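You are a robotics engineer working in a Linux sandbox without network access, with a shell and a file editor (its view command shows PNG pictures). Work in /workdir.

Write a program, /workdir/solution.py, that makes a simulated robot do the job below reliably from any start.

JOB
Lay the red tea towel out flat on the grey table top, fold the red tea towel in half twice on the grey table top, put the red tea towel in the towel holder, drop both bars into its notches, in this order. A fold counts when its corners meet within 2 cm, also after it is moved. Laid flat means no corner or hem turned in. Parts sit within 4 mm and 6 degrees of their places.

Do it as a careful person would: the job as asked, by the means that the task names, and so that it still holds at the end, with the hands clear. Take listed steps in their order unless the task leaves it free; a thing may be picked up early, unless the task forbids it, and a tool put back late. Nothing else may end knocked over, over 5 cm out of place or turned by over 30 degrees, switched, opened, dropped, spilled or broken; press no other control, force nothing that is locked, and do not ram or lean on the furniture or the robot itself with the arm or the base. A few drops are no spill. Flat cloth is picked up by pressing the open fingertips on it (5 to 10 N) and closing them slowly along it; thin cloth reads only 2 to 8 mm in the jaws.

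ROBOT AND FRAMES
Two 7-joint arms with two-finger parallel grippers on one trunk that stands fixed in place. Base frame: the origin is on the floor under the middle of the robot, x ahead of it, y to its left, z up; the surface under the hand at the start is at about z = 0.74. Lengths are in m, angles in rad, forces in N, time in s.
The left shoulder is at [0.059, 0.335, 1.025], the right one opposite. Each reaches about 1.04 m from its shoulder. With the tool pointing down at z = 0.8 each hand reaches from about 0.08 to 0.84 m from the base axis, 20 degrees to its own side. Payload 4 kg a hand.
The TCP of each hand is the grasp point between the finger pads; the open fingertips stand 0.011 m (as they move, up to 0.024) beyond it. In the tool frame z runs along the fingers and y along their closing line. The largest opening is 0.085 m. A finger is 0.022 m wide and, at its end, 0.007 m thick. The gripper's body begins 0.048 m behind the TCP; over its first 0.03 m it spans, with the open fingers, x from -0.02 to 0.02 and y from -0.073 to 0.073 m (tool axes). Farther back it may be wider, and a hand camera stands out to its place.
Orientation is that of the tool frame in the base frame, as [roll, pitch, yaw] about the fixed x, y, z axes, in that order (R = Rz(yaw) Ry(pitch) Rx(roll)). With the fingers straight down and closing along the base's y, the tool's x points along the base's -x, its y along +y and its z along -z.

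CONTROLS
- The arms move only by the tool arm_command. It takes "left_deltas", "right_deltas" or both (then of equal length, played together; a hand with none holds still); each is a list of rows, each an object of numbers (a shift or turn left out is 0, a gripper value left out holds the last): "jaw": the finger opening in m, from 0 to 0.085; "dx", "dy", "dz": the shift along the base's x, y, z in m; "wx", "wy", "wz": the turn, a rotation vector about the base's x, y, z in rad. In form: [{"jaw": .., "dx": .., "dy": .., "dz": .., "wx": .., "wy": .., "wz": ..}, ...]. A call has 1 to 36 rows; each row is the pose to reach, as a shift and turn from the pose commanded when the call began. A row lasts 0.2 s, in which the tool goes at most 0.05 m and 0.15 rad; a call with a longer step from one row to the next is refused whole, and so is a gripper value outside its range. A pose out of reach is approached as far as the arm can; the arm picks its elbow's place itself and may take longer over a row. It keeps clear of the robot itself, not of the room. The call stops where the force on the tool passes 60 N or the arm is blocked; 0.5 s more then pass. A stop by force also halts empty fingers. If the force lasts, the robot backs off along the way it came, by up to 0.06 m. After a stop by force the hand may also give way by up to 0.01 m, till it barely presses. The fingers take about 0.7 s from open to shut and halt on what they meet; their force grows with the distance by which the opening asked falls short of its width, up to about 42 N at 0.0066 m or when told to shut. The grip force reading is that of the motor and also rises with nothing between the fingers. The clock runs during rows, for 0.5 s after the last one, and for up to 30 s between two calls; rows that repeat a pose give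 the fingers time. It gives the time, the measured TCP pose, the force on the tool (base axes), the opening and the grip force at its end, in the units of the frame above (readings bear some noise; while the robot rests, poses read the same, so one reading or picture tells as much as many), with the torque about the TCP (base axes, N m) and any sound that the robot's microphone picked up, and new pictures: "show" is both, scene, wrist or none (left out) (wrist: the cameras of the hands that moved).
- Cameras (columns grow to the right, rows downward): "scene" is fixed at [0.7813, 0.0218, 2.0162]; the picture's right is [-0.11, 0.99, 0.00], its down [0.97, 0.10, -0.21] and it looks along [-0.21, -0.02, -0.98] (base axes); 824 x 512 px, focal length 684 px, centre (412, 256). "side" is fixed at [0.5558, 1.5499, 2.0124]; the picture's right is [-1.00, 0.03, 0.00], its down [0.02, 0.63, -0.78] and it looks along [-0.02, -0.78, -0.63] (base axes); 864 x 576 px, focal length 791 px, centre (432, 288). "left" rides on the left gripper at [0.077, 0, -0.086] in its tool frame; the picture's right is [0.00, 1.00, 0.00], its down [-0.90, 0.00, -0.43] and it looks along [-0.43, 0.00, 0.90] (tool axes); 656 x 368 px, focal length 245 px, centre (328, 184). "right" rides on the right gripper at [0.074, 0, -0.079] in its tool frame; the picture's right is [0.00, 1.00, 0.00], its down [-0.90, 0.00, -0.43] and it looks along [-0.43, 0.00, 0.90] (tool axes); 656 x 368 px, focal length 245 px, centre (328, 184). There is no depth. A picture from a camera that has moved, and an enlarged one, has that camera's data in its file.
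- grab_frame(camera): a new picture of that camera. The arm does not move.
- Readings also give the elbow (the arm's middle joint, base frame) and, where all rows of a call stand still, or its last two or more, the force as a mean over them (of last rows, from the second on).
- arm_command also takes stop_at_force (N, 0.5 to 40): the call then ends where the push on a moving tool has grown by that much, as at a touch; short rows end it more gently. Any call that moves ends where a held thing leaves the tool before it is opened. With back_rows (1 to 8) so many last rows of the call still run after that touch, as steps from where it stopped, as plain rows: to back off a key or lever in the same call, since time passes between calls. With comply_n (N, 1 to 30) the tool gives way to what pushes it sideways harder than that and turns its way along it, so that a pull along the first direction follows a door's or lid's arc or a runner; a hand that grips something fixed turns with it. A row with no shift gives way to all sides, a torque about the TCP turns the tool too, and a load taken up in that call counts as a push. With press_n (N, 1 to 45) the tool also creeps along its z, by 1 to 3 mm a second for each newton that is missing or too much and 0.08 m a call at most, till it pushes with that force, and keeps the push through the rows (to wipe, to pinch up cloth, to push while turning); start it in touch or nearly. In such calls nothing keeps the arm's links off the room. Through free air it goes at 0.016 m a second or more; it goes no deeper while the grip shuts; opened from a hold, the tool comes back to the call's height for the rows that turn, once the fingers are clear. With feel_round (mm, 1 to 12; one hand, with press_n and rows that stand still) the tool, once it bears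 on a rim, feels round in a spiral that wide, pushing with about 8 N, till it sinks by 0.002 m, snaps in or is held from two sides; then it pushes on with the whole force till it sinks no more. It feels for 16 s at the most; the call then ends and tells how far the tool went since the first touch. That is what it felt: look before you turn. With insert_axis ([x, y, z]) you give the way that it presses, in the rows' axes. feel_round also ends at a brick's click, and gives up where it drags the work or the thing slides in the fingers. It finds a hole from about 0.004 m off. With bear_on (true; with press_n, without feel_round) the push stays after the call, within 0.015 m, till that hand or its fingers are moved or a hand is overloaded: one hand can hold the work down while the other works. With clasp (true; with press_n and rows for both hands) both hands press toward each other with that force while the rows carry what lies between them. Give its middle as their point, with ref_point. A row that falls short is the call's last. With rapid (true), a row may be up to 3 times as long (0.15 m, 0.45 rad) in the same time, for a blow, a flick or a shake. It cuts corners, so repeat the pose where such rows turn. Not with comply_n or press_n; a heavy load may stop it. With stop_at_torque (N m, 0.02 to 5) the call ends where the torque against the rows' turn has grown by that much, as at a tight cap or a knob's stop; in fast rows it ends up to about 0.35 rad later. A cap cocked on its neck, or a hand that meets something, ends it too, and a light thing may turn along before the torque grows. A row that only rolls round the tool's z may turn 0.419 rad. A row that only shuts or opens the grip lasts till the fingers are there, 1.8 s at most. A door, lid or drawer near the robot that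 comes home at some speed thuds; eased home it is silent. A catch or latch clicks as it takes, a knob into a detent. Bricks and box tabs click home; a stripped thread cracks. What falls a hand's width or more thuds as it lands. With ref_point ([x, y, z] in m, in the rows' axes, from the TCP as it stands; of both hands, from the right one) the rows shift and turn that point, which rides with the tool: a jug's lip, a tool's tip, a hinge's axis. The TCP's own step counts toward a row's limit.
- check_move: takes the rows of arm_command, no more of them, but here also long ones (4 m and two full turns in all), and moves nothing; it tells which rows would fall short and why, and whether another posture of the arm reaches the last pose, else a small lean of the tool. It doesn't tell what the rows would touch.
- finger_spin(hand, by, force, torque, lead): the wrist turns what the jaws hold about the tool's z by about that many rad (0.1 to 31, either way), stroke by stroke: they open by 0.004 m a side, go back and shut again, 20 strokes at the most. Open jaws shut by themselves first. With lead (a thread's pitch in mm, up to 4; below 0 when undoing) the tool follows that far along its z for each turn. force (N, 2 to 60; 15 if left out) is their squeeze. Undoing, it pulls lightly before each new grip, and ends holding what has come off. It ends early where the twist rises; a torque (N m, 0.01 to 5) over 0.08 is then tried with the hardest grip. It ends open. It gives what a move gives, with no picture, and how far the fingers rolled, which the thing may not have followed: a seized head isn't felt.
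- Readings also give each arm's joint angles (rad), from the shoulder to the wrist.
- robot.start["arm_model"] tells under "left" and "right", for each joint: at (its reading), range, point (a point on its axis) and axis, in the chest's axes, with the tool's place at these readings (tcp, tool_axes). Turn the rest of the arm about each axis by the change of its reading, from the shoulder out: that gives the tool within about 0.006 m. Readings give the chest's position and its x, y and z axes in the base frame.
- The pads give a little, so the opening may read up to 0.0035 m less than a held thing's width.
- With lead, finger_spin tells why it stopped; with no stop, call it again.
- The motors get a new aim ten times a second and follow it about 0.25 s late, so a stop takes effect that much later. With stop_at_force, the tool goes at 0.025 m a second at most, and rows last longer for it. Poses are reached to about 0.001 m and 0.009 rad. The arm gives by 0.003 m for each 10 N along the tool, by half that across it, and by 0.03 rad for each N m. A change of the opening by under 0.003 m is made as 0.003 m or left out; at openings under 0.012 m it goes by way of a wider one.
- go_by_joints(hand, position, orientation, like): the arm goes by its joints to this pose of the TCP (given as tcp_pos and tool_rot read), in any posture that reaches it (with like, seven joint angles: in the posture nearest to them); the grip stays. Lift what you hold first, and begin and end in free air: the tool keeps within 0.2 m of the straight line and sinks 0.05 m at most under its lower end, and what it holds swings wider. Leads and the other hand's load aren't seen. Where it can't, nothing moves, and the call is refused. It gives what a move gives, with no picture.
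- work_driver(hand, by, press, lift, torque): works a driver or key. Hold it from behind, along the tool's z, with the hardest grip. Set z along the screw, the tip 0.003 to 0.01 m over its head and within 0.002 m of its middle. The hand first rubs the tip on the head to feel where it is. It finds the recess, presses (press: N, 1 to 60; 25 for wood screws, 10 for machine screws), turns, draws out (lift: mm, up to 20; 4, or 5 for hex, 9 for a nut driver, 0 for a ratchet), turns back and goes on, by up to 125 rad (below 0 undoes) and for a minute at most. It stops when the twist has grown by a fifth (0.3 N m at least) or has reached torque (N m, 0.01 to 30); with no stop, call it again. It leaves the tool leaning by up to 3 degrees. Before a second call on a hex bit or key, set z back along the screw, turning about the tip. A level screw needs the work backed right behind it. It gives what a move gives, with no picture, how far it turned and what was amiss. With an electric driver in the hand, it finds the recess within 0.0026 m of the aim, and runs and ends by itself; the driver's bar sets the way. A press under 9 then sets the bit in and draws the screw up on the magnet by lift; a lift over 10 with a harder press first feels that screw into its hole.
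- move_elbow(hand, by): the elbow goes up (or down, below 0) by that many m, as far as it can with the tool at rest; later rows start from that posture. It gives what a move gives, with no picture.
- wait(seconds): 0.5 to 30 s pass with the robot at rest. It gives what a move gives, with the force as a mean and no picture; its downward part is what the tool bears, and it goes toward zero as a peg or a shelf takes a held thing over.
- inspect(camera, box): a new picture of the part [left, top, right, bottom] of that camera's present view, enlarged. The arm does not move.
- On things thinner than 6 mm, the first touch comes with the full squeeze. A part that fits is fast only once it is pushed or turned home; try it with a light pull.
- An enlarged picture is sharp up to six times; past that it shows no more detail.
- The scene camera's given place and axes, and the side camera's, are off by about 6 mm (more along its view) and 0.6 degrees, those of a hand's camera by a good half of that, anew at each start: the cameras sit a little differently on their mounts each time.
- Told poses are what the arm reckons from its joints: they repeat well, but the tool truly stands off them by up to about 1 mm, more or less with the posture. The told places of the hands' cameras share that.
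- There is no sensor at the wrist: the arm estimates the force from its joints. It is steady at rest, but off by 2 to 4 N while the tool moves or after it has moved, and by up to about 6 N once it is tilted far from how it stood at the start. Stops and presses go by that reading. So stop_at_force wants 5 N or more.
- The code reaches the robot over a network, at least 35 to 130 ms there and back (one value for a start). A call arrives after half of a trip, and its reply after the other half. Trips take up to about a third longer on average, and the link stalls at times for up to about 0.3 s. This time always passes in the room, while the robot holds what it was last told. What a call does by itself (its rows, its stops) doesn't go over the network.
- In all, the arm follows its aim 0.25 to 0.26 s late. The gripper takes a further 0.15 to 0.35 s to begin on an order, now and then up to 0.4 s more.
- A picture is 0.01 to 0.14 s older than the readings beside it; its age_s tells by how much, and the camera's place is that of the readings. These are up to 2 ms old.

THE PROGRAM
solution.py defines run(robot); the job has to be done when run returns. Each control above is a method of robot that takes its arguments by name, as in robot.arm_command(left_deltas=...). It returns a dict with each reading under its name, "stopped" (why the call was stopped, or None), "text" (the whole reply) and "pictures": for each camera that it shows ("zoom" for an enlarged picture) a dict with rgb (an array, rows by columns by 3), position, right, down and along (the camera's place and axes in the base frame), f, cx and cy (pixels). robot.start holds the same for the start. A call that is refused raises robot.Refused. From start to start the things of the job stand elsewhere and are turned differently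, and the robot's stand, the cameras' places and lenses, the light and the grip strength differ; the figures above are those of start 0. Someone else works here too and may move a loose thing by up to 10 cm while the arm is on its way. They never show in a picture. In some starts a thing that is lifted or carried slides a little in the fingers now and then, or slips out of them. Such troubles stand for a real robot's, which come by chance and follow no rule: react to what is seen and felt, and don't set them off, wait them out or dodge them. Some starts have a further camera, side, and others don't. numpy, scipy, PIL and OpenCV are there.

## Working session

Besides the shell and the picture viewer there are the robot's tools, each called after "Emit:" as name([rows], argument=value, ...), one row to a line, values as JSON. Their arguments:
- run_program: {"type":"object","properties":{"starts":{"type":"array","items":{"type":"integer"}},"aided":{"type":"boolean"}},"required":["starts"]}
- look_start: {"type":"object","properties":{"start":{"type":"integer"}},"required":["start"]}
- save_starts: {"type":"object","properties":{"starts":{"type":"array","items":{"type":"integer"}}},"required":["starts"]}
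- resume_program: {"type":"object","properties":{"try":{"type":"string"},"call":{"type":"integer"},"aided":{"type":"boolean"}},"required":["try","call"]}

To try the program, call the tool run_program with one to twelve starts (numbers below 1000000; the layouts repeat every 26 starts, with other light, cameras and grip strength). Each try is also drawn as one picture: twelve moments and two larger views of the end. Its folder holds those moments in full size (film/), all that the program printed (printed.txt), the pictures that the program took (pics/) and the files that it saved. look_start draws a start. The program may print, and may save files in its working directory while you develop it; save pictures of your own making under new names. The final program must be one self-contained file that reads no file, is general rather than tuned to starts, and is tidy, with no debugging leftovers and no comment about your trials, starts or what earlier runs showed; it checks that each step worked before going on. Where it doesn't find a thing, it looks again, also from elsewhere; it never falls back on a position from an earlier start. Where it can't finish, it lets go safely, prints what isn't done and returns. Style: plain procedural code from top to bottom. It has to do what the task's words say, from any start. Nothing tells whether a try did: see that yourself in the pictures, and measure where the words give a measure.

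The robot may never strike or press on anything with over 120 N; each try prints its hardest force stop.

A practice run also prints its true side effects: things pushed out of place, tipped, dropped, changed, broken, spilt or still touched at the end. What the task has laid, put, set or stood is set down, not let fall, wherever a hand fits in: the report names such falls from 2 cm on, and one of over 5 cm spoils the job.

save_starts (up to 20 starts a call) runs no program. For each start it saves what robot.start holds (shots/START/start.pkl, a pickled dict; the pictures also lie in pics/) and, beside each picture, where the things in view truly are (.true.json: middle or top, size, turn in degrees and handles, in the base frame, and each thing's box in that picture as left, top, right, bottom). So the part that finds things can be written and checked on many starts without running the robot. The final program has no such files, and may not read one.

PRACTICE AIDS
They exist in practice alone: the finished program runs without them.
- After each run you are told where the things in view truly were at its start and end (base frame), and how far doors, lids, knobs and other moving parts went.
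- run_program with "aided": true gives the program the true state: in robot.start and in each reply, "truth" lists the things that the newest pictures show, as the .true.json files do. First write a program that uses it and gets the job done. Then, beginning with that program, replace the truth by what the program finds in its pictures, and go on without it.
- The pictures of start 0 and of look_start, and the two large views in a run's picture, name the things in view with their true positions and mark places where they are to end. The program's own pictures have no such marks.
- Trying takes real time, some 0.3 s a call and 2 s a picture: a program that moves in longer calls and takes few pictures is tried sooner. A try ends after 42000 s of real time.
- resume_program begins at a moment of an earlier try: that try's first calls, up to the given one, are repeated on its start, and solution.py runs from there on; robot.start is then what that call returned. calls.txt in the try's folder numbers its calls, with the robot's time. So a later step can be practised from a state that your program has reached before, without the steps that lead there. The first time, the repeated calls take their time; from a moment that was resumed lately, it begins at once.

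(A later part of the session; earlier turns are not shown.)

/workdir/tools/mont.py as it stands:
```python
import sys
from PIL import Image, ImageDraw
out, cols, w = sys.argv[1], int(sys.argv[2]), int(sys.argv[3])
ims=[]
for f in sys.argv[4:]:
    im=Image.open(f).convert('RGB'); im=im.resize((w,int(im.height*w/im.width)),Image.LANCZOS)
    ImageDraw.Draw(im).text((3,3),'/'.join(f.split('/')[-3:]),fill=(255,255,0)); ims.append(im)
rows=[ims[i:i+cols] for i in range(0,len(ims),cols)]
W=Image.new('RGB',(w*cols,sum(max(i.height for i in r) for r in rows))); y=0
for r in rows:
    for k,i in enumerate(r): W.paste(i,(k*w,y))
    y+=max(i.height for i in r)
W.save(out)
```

```bash
cd /workdir && for s in 1 6 18 17; do echo == $s; sed -n '/^FOLD1/,/^\(AGAIN\|IN\)/p' keep078/078_start$s/log.txt | grep -E "^(\[(shut|K|level|landed|free|stack)|corner|weak| *lift|shift|depths|gaps|SIDES| +in tool|flap|K )" | sed 's/real=[0-9]* //; s/F=\[[^]]*\]//g' | cut -c1-200; done
```

```text
== 1
gaps [0.014, 0.004, 0.493, 0.492, 0.496, 0.489]
SIDES first fold [0.493, 0.179] len l/r [0.007, 0.001] br behind/ahead [-0.002, 0.002] [0.014, 0.004, 0.493, 0.492, 0.496, 0.489] [[0.373, 0.033, 0.753], [0.38, 0.029, 0.741], [0.378, -0.463, 0.741], 
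corner [0.551, -0.464] [0.548, -0.463]
[shut] t=228.0 l:[0.39, 0.116, 0.99] y180 w=0.0851  r:[0.527, -0.445, 0.742] y270 w=0.0069 
   lift: stopped in row 4 (right hand): the held thing left the tool; the comma [0.0]
weak
corner [0.548, -0.463] [0.543, -0.466]
[shut] t=240.9 l:[0.39, 0.117, 0.99] y180 w=0.0851  r:[0.516, -0.448, 0.743] y270 w=0.0055 
   lift: stopped in row 4 (right hand): the held thing left the tool; the comma [0.0]
weak
corner [0.543, -0.466] [0.535, -0.466]
[shut] t=252.3 l:[0.39, 0.115, 0.99] y180 w=0.0851  r:[0.502, -0.449, 0.742] y270 w=0.0032 
flap K-guess [0.071, -0.054, 0.0] [0.019, 0.009, -0.009] lean [-0.01, 0.4]
K K-guess [0.073, -0.054, 0.001] [-0.006, 0.019, -0.008] lean [-0.01, 0.4]
[K] t=273.7 l:[0.36, -0.061, 0.815] y110 w=0.0021  r:[0.368, -0.099, 0.955] y93 w=0.0028 
K K-guess [0.073, -0.056, 0.0] [-0.01, 0.018, -0.006] lean [-0.01, 0.4]
[K] t=287.1 l:[0.36, -0.073, 0.811] y110 w=0.0021  r:[0.368, -0.099, 0.955] y93 w=0.0028 
[level] t=290.0 l:[0.379, -0.137, 0.9] y180 w=0.0016  r:[0.517, -0.118, 0.885] y90 w=0.0028 
   in tool [[-8, 0, -51], [-18, -212, 40]]
depths [0.03, 0.03] [[-0.008, 0.0, -0.051], [0.105, -0.096, 0.136]]
shift [0.005, -0.013] [0.374, 0.021] depth 0.042
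[landed] t=293.7 l:[0.382, -0.016, 0.759] y180 w=0.0016  r:[0.523, 0.004, 0.751] y90 w=0.0028 
   in tool [[2, -38, -8], [-4, -33, -21], [-6, 1, -50], [114, 53, 91]]
[free] t=299.1 l:[0.389, 0.251, 0.989] y180 w=0.0216  r:[0.523, -0.026, 0.861] y90 w=0.012 
gaps [0.007, 0.204, 0.184, 0.028, 0.022, 0.178]
[stack] t=307.4 l:[0.389, 0.252, 0.989] y180 w=0.0216  r:[0.454, -0.104, 0.952] y180 w=0.0849 
SIDES second fold [0.247, 0.179] len l/r [-0.018, 0.006] br behind/ahead [0.011, 0.007] [0.007, 0.204, 0.184, 0.028, 0.022, 0.178] [[0.377, 0.022, 0.741], [0.383, 0.019, 0.741], [0.366, 0.04, 0.747], 
== 6
gaps [0.014, 0.007, 0.496, 0.49, 0.498, 0.488]
SIDES first fold [0.495, 0.176] len l/r [0.005, -0.003] br behind/ahead [0.004, 0.002] [0.014, 0.007, 0.496, 0.49, 0.498, 0.488] [[0.473, -0.077, 0.746], [0.472, -0.069, 0.758], [0.47, 0.421, 0.745], 
corner [0.647, -0.073] [0.646, -0.072]
[shut] t=220.4 l:[0.486, 0.507, 0.99] y180 w=0.0853  r:[0.624, -0.054, 0.743] y270 w=0.0065 
   lift: stopped in row 4 (right hand): the held thing left the tool; the comma [0.0]
weak
corner [0.646, -0.072] [0.648, -0.074]
[shut] t=232.1 l:[0.486, 0.508, 0.99] y180 w=0.0853  r:[0.621, -0.055, 0.743] y270 w=0.0023 
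flap K-guess [0.023, -0.024, 0.002] [0.036, 0.019, 0.001] lean [0.007, 0.397]
K K-guess [0.02, -0.026, 0.0] [-0.002, 0.021, 0.004] lean [0.007, 0.397]
[K] t=252.3 l:[0.481, 0.338, 0.806] y110 w=0.0021  r:[0.488, 0.294, 0.955] y92 w=0.0023 
K K-guess [0.009, -0.03, 0.002] [-0.001, 0.023, 0.004] lean [0.007, 0.397]
[K] t=265.5 l:[0.48, 0.326, 0.801] y110 w=0.0021  r:[0.488, 0.294, 0.955] y92 w=0.0023 
[level] t=268.1 l:[0.476, 0.252, 0.901] y180 w=0.0016  r:[0.618, 0.271, 0.886] y90 w=0.0023 
   in tool [[-4, -4, -59], [125, -156, 96]]
depths [0.055, 0.055, 0.055, 0.054, 0.054, 0.054, 0.053, 0.053, 0.053, 0.053, 0.052, 0.052, 0.051, 0.051, 0.05, 0.05, 0.049, 0.049] [[-0.024, -0.21, 0.051], [-0.019, -0.211, 0.056]]
shift [0.002, -0.021] [0.47, 0.403] depth 0.0545
[landed] t=271.0 l:[0.478, 0.354, 0.758] y180 w=0.0016  r:[0.62, 0.387, 0.751] y90 w=0.0023 
   in tool [[-2, -49, -20], [-6, -47, -25], [-5, -5, -59], [143, -17, 36]]
[free] t=275.4 l:[0.487, 0.633, 0.989] y181 w=0.0216  r:[0.62, 0.356, 0.859] y90 w=0.0125 
gaps [0.096, 0.008, 0.084, 0.176, 0.089, 0.17]
gaps [0.096, 0.008, 0.084, 0.176, 0.089, 0.17]
gaps [0.096, 0.008, 0.084, 0.176, 0.089, 0.17]
gaps [0.096, 0.008, 0.084, 0.176, 0.089, 0.17]
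== 18
gaps [0.005, 0.007, 0.494, 0.497, 0.501, 0.49]
SIDES first fold [0.496, 0.178] len l/r [0.005, -0.002] br behind/ahead [0.002, 0.003] [0.005, 0.007, 0.494, 0.497, 0.501, 0.49] [[0.466, 0.424, 0.75], [0.467, 0.42, 0.748], [0.465, -0.077, 0.744], [0
corner [0.643, -0.074] [0.641, -0.073]
[shut] t=479.5 l:[0.483, 0.506, 0.99] y180 w=0.0853  r:[0.621, -0.053, 0.743] y270 w=0.0054 
flap K-guess [0.005, -0.011, -0.001] [0.004, 0.007, -0.002] lean [-0.003, 0.4]
K K-guess [-0.0, -0.007, -0.002] [-0.003, 0.007, 0.0] lean [-0.003, 0.4]
[K] t=495.9 l:[0.478, 0.34, 0.801] y110 w=0.0024  r:[0.487, 0.296, 0.956] y93 w=0.0024 
[level] t=498.5 l:[0.471, 0.265, 0.9] y181 w=0.0024  r:[0.619, 0.273, 0.886] y90 w=0.0027 
   in tool [[-5, 0, -35], [-3, -1, -22]]
depths [0.036, 0.036, 0.036, 0.035, 0.035, 0.034, 0.034, 0.033, 0.033, 0.033, 0.032, 0.032] [[-0.005, -0.0, -0.035], [-0.003, -0.001, -0.022]]
shift [0.0, -0.013] [0.462, 0.411] depth 0.0358
[landed] t=501.4 l:[0.47, 0.381, 0.758] y180 w=0.0024  r:[0.623, 0.395, 0.752] y90 w=0.0024 
   in tool [[-4, -1, -22], [-4, -1, -33], [-6, -34, -10], [-6, -36, -14]]
[free] t=505.2 l:[0.481, 0.641, 0.99] y180 w=0.0224  r:[0.624, 0.364, 0.858] y90 w=0.0122 
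gaps [0.005, 0.01, 0.016, 0.014, 0.011, 0.018]
[stack] t=512.9 l:[0.481, 0.641, 0.99] y180 w=0.0224  r:[0.512, 0.249, 0.945] y180 w=0.0853 
SIDES second fold [0.248, 0.178] len l/r [-0.03, -0.001] br behind/ahead [-0.0, 0.01] [0.005, 0.01, 0.016, 0.014, 0.011, 0.018] [[0.461, 0.415, 0.742], [0.463, 0.411, 0.741], [0.462, 0.423, 0.749], [0
== 17
gaps [0.019, 0.007, 0.494, 0.484, 0.495, 0.483]
SIDES first fold [0.491, 0.179] len l/r [0.01, -0.0] br behind/ahead [-0.002, -0.0] [0.019, 0.007, 0.494, 0.484, 0.495, 0.483] [[0.374, -0.323, 0.741], [0.377, -0.312, 0.756], [0.374, 0.172, 0.749], [
corner [0.547, -0.324] [0.548, -0.322]
[shut] t=303.9 l:[0.391, 0.257, 0.99] y180 w=0.0853  r:[0.527, -0.303, 0.742] y269 w=0.0087 
flap K-guess [0.013, -0.014, -0.007] [-0.004, 0.006, -0.002] lean [0.001, 0.398]
K K-guess [-0.001, -0.013, -0.006] [-0.004, 0.008, -0.004] lean [0.001, 0.398]
[K] t=320.0 l:[0.39, 0.09, 0.804] y110 w=0.0023  r:[0.397, 0.047, 0.954] y92 w=0.0023 
[level] t=323.2 l:[0.381, 0.014, 0.901] y179 w=0.0023  r:[0.527, 0.02, 0.886] y89 w=0.0029 
   in tool [[-7, -1, -32], [-3, -1, -16]]
depths [0.035, 0.035, 0.035, 0.035, 0.035, 0.035, 0.035, 0.035, 0.034, 0.034, 0.034, 0.034, 0.033, 0.033] [[-0.029, -0.204, 0.05], [-0.022, -0.204, 0.051]]
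shift [0.0, -0.015] [0.372, 0.159] depth 0.0365
[landed] t=326.1 l:[0.38, 0.129, 0.758] y179 w=0.0023  r:[0.53, 0.141, 0.752] y89 w=0.0029 
   in tool [[-4, -1, -16], [-6, -1, -32], [1, -32, -16], [-7, -30, -17]]
[free] t=329.9 l:[0.389, 0.39, 0.99] y180 w=0.0215  r:[0.53, 0.11, 0.859] y89 w=0.0119 
gaps [0.016, 0.006, 0.016, 0.005, 0.013, 0.007]
[stack] t=337.7 l:[0.389, 0.389, 0.99] y180 w=0.0215  r:[0.449, 0.033, 0.953] y180 w=0.0847 
SIDES second fold [0.246, 0.179] len l/r [-0.014, 0.005] br behind/ahead [0.007, 0.005] [0.016, 0.006, 0.016, 0.005, 0.013, 0.007] [[0.37, 0.171, 0.758], [0.373, 0.159, 0.748], [0.372, 0.164, 0.747], 
[shut] t=343.4 l:[0.389, 0.389, 0.99] y180 w=0.0215  r:[0.458, -0.05, 0.743] y181 w=0.0061 
gaps [0.017, 0.007, 0.017, 0.008, 0.013, 0.009]
gaps [0.016, 0.006, 0.016, 0.011, 0.012, 0.014]
```

```bash
cd /workdir && ls keep078/078_start6/v*.jpg | sed -n '17,60p' | xargs -n1 basename | tr '\n' ' '; python3 tools/mont.py /tmp/m.png 5 340 $(ls keep078/078_start6/v*.jpg | sed -n '22,60p' | grep -v -E "holder|closel|closer" | head -20); sed -n '/^AGAIN/,$p' keep078/078_start6/log.txt | grep -A1 -E "^\[(shut|taut|hang)" | grep -v "^--" | sed 's/real=[0-9]* //; s/F=\[[^]]*\]//g' | cut -c1-150 | head -40
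```

```text
v17_measure.jpg v18_survey.jpg v19_measure.jpg v20_fold.jpg v21_fold.jpg v22_level.jpg v23_levelr.jpg v24_holder.jpg v25_stack.jpg v26_stack.jpg v27_stack.jpg v28_stack.jpg v29_survey.jpg v30_closel.jpg v31_strip.jpg v32_closer.jpg v33_twist.jpg v34_strip.jpg v35_closel.jpg v36_twist.jpg v37_strip.jpg v38_closer.jpg v39_twist.jpg v40_strip.jpg v41_closel.jpg v42_twist.jpg v43_survey.jpg v44_closel.jpg v45_strip.jpg v46_closer.jpg v47_twist.jpg [shut] t=303.1 l:[0.669, 0.298, 0.743] y103 w=0.0023  r:[0.486, -0.1, 0.99] y180 w=0.0848 
       [[0.561, 0.408, 0.747], [0.641, 0.356, 0.745], [0.471, 0.406, 0.745], [0.476, 0.404, 0.741]] 0.24 0.781 
[hang] t=308.2 l:[0.551, 0.063, 1.34] y90 w=0.0023  r:[0.486, -0.268, 0.99] y180 w=0.0848 
       [[0.543, 0.118, 1.2], [0.586, 0.118, 1.24], [0.533, 0.042, 0.856], [0.475, 0.054, 0.86]] 0.1 1.36 
[shut] t=324.6 l:[0.86, 0.212, 1.039] y90 w=0.0023  r:[0.646, 0.074, 0.742] y145 w=0.0031 
       [[0.847, 0.269, 0.9], [0.879, 0.277, 0.943], [0.598, 0.201, 0.741], [0.601, 0.215, 0.748]] 0.25 1.059 
[taut] t=331.9 l:[0.513, 0.432, 1.07] y180 w=0.0023  r:[0.511, -0.01, 1.071] y180 w=0.0029 
       [[0.422, 0.439, 0.952], [0.483, 0.456, 0.959], [0.46, -0.02, 0.933], [0.454, -0.01, 0.927]] 0.18 1.095 
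[hang] t=347.9 l:[0.486, 0.391, 0.989] y180 w=0.0403  r:[0.552, 0.063, 1.339] y270 w=0.0029 
       [[0.523, 0.038, 0.855], [0.552, 0.063, 0.861], [0.593, 0.066, 1.199], [0.586, 0.071, 1.188]] 0.07 1.352 
[shut] t=366.0 l:[0.632, 0.07, 0.743] y206 w=0.0023  r:[0.861, -0.088, 1.04] y270 w=0.0029 
       [[0.568, -0.071, 0.743], [0.573, -0.045, 0.741], [0.902, -0.094, 0.9], [0.898, -0.087, 0.888]] 0.25 1.053 
[taut] t=373.4 l:[0.512, 0.433, 1.07] y180 w=0.0023  r:[0.511, -0.012, 1.07] y181 w=0.0029 
       [[0.44, 0.444, 0.934], [0.478, 0.457, 0.943], [0.479, -0.026, 0.927], [0.478, -0.006, 0.917]] 0.16 1.082 
[hang] t=390.9 l:[0.551, 0.062, 1.34] y90 w=0.0023  r:[0.485, -0.268, 0.991] y180 w=0.0395 
       [[0.562, 0.114, 1.19], [0.607, 0.106, 1.224], [0.558, 0.073, 0.847], [0.512, 0.081, 0.851]] 0.08 1.347 
[shut] t=407.2 l:[0.861, 0.211, 1.041] y90 w=0.0023  r:[0.647, 0.068, 0.742] y147 w=0.0029 
       [[0.868, 0.265, 0.891], [0.9, 0.27, 0.926], [0.589, 0.188, 0.742], [0.594, 0.211, 0.747]] 0.27 1.048 
[taut] t=413.6 l:[0.511, 0.434, 1.07] y180 w=0.0023  r:[0.51, -0.01, 1.07] y180 w=0.0029 
       [[0.422, 0.438, 0.939], [0.486, 0.459, 0.943], [0.45, -0.025, 0.938], [0.441, -0.019, 0.928]] 0.19 1.08 
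[hang] t=428.9 l:[0.486, 0.392, 0.99] y180 w=0.0403  r:[0.551, 0.061, 1.34] y270 w=0.0029 
       [[0.479, 0.071, 0.854], [0.513, 0.074, 0.858], [0.583, 0.041, 1.201], [0.583, 0.05, 1.186]] 0.09 1.349 
[shut] t=447.9 l:[0.643, 0.071, 0.742] y206 w=0.0029  r:[0.861, -0.088, 1.04] y270 w=0.0029 
       [[0.574, -0.071, 0.743], [0.579, -0.046, 0.741], [0.884, -0.118, 0.9], [0.892, -0.101, 0.884]] 0.25 1.049 
[taut] t=454.7 l:[0.51, 0.432, 1.07] y180 w=0.0029  r:[0.511, -0.008, 1.07] y180 w=0.0029 
       [[0.428, 0.45, 0.942], [0.453, 0.456, 0.955], [0.446, -0.014, 0.939], [0.456, 0.018, 0.922]] 0.21 1.086 
[shut] t=482.8 l:[0.781, 0.454, 0.745] y134 w=0.0023  r:[0.486, -0.1, 0.99] y180 w=0.0848 
       [[0.628, 0.478, 0.741], [0.652, 0.486, 0.741], [0.637, -0.01, 0.741], [0.63, -0.003, 0.75]] 0.5 0.762 
[hang] t=488.4 l:[0.552, 0.063, 1.34] y90 w=0.0023  r:[0.486, -0.268, 0.99] y180 w=0.0848 
       [[0.62, 0.129, 1.219], [0.583, 0.12, 1.222], [0.539, 0.002, 0.845], [0.507, -0.01, 0.847]] 0.11 1.346 
[shut] t=507.0 l:[0.86, 0.212, 1.04] y90 w=0.0023  r:[0.642, 0.074, 0.742] y147 w=0.0073 
       [[0.831, 0.287, 0.908], [0.904, 0.283, 0.931], [0.583, 0.19, 0.741], [0.588, 0.222, 0.747]] 0.29 1.047 
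[taut] t=513.8 l:[0.512, 0.442, 1.071] y180 w=0.0023  r:[0.51, -0.018, 1.07] y180 w=0.0029 
       [[0.443, 0.458, 0.941], [0.449, 0.438, 0.956], [0.452, -0.036, 0.965], [0.441, -0.029, 0.948]] 0.25 1.082 
```

View /tmp/m.png

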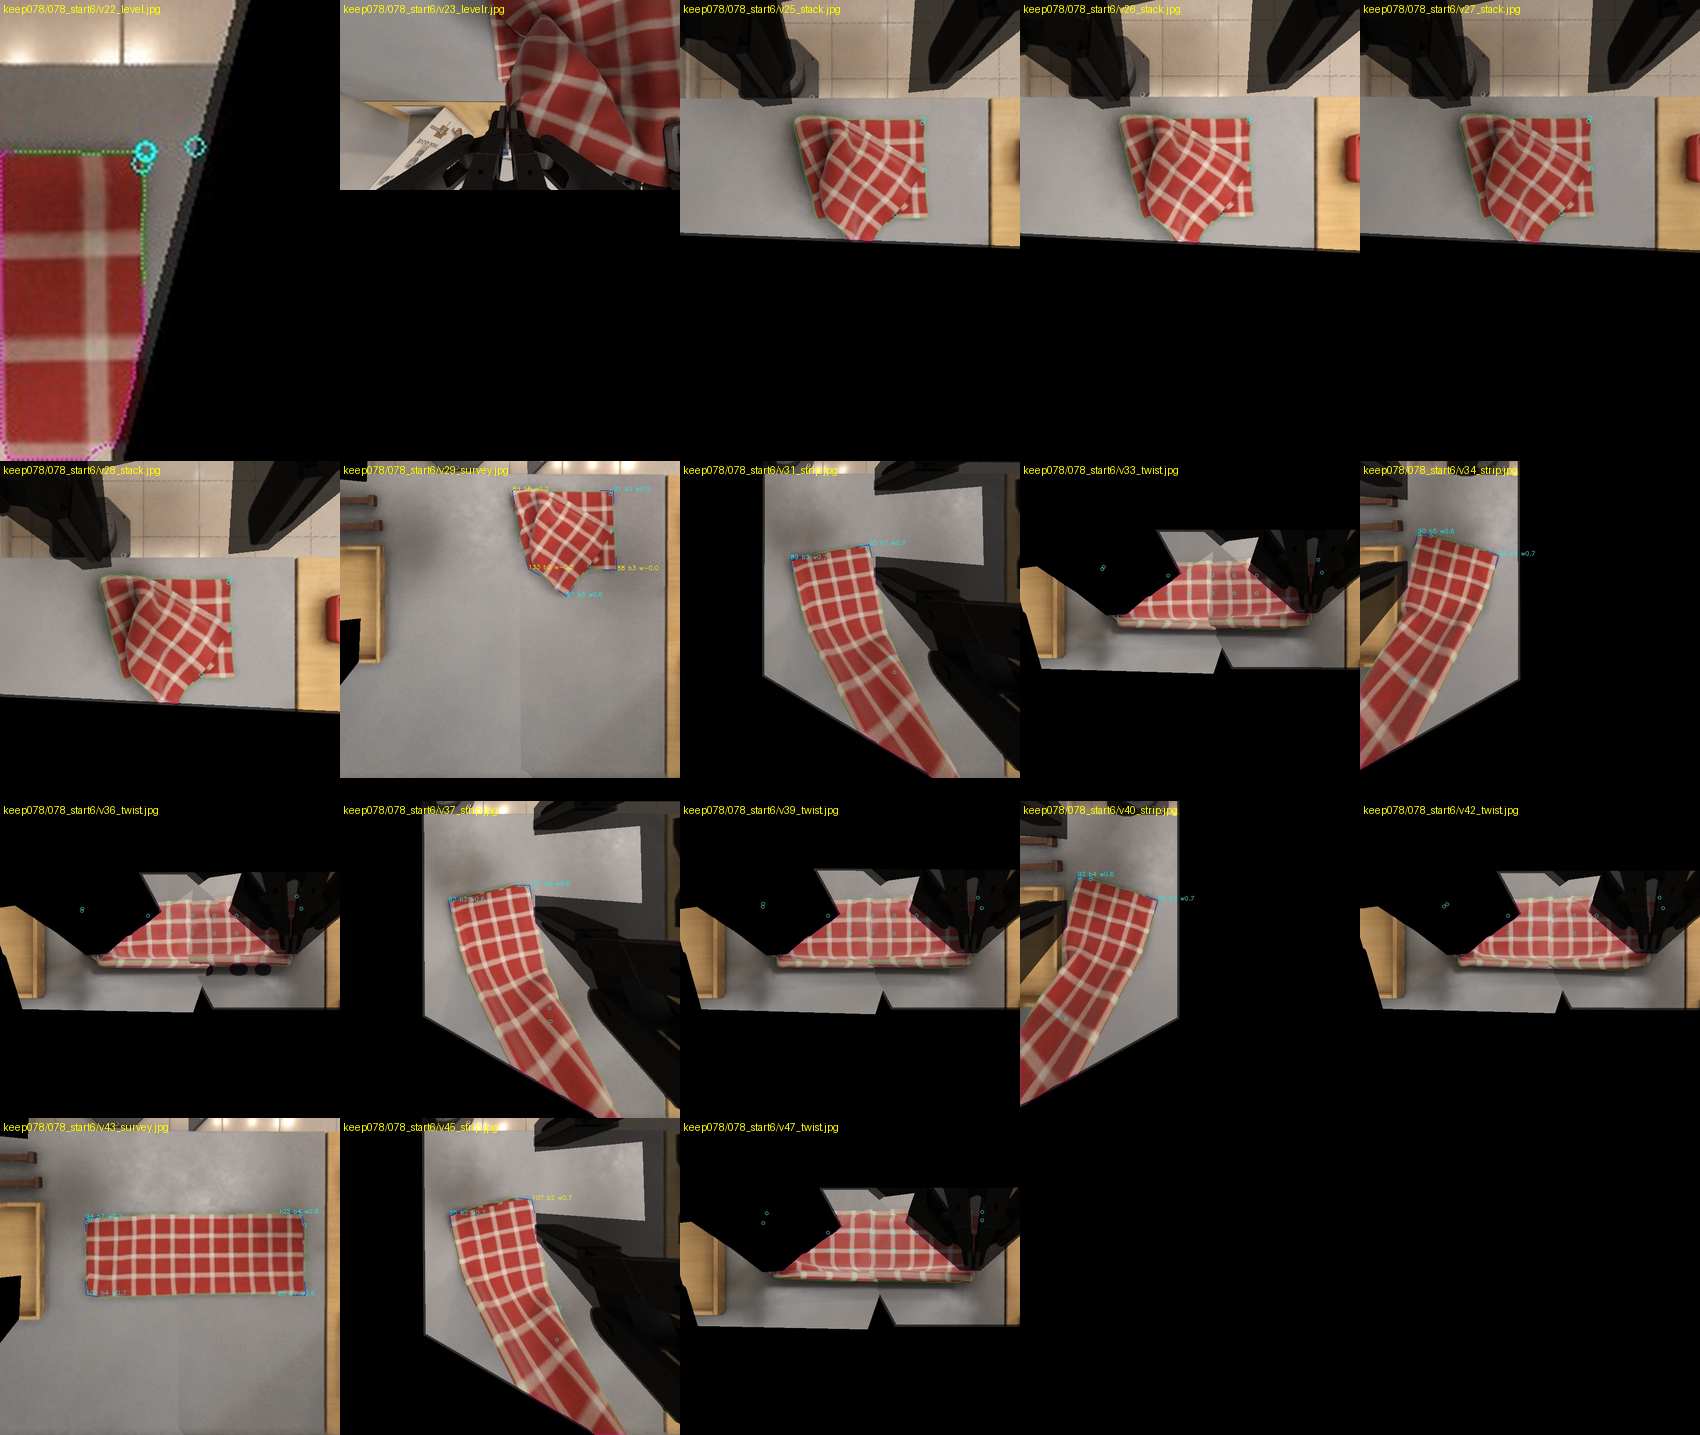

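```bash
cd /workdir; wc -l core.py find.py cloth.py fold.py bars.py main.py dev.py
```

```text
  567 core.py
  120 find.py
  474 cloth.py
  262 fold.py
  175 bars.py
  119 main.py
  124 dev.py
 1841 total
```

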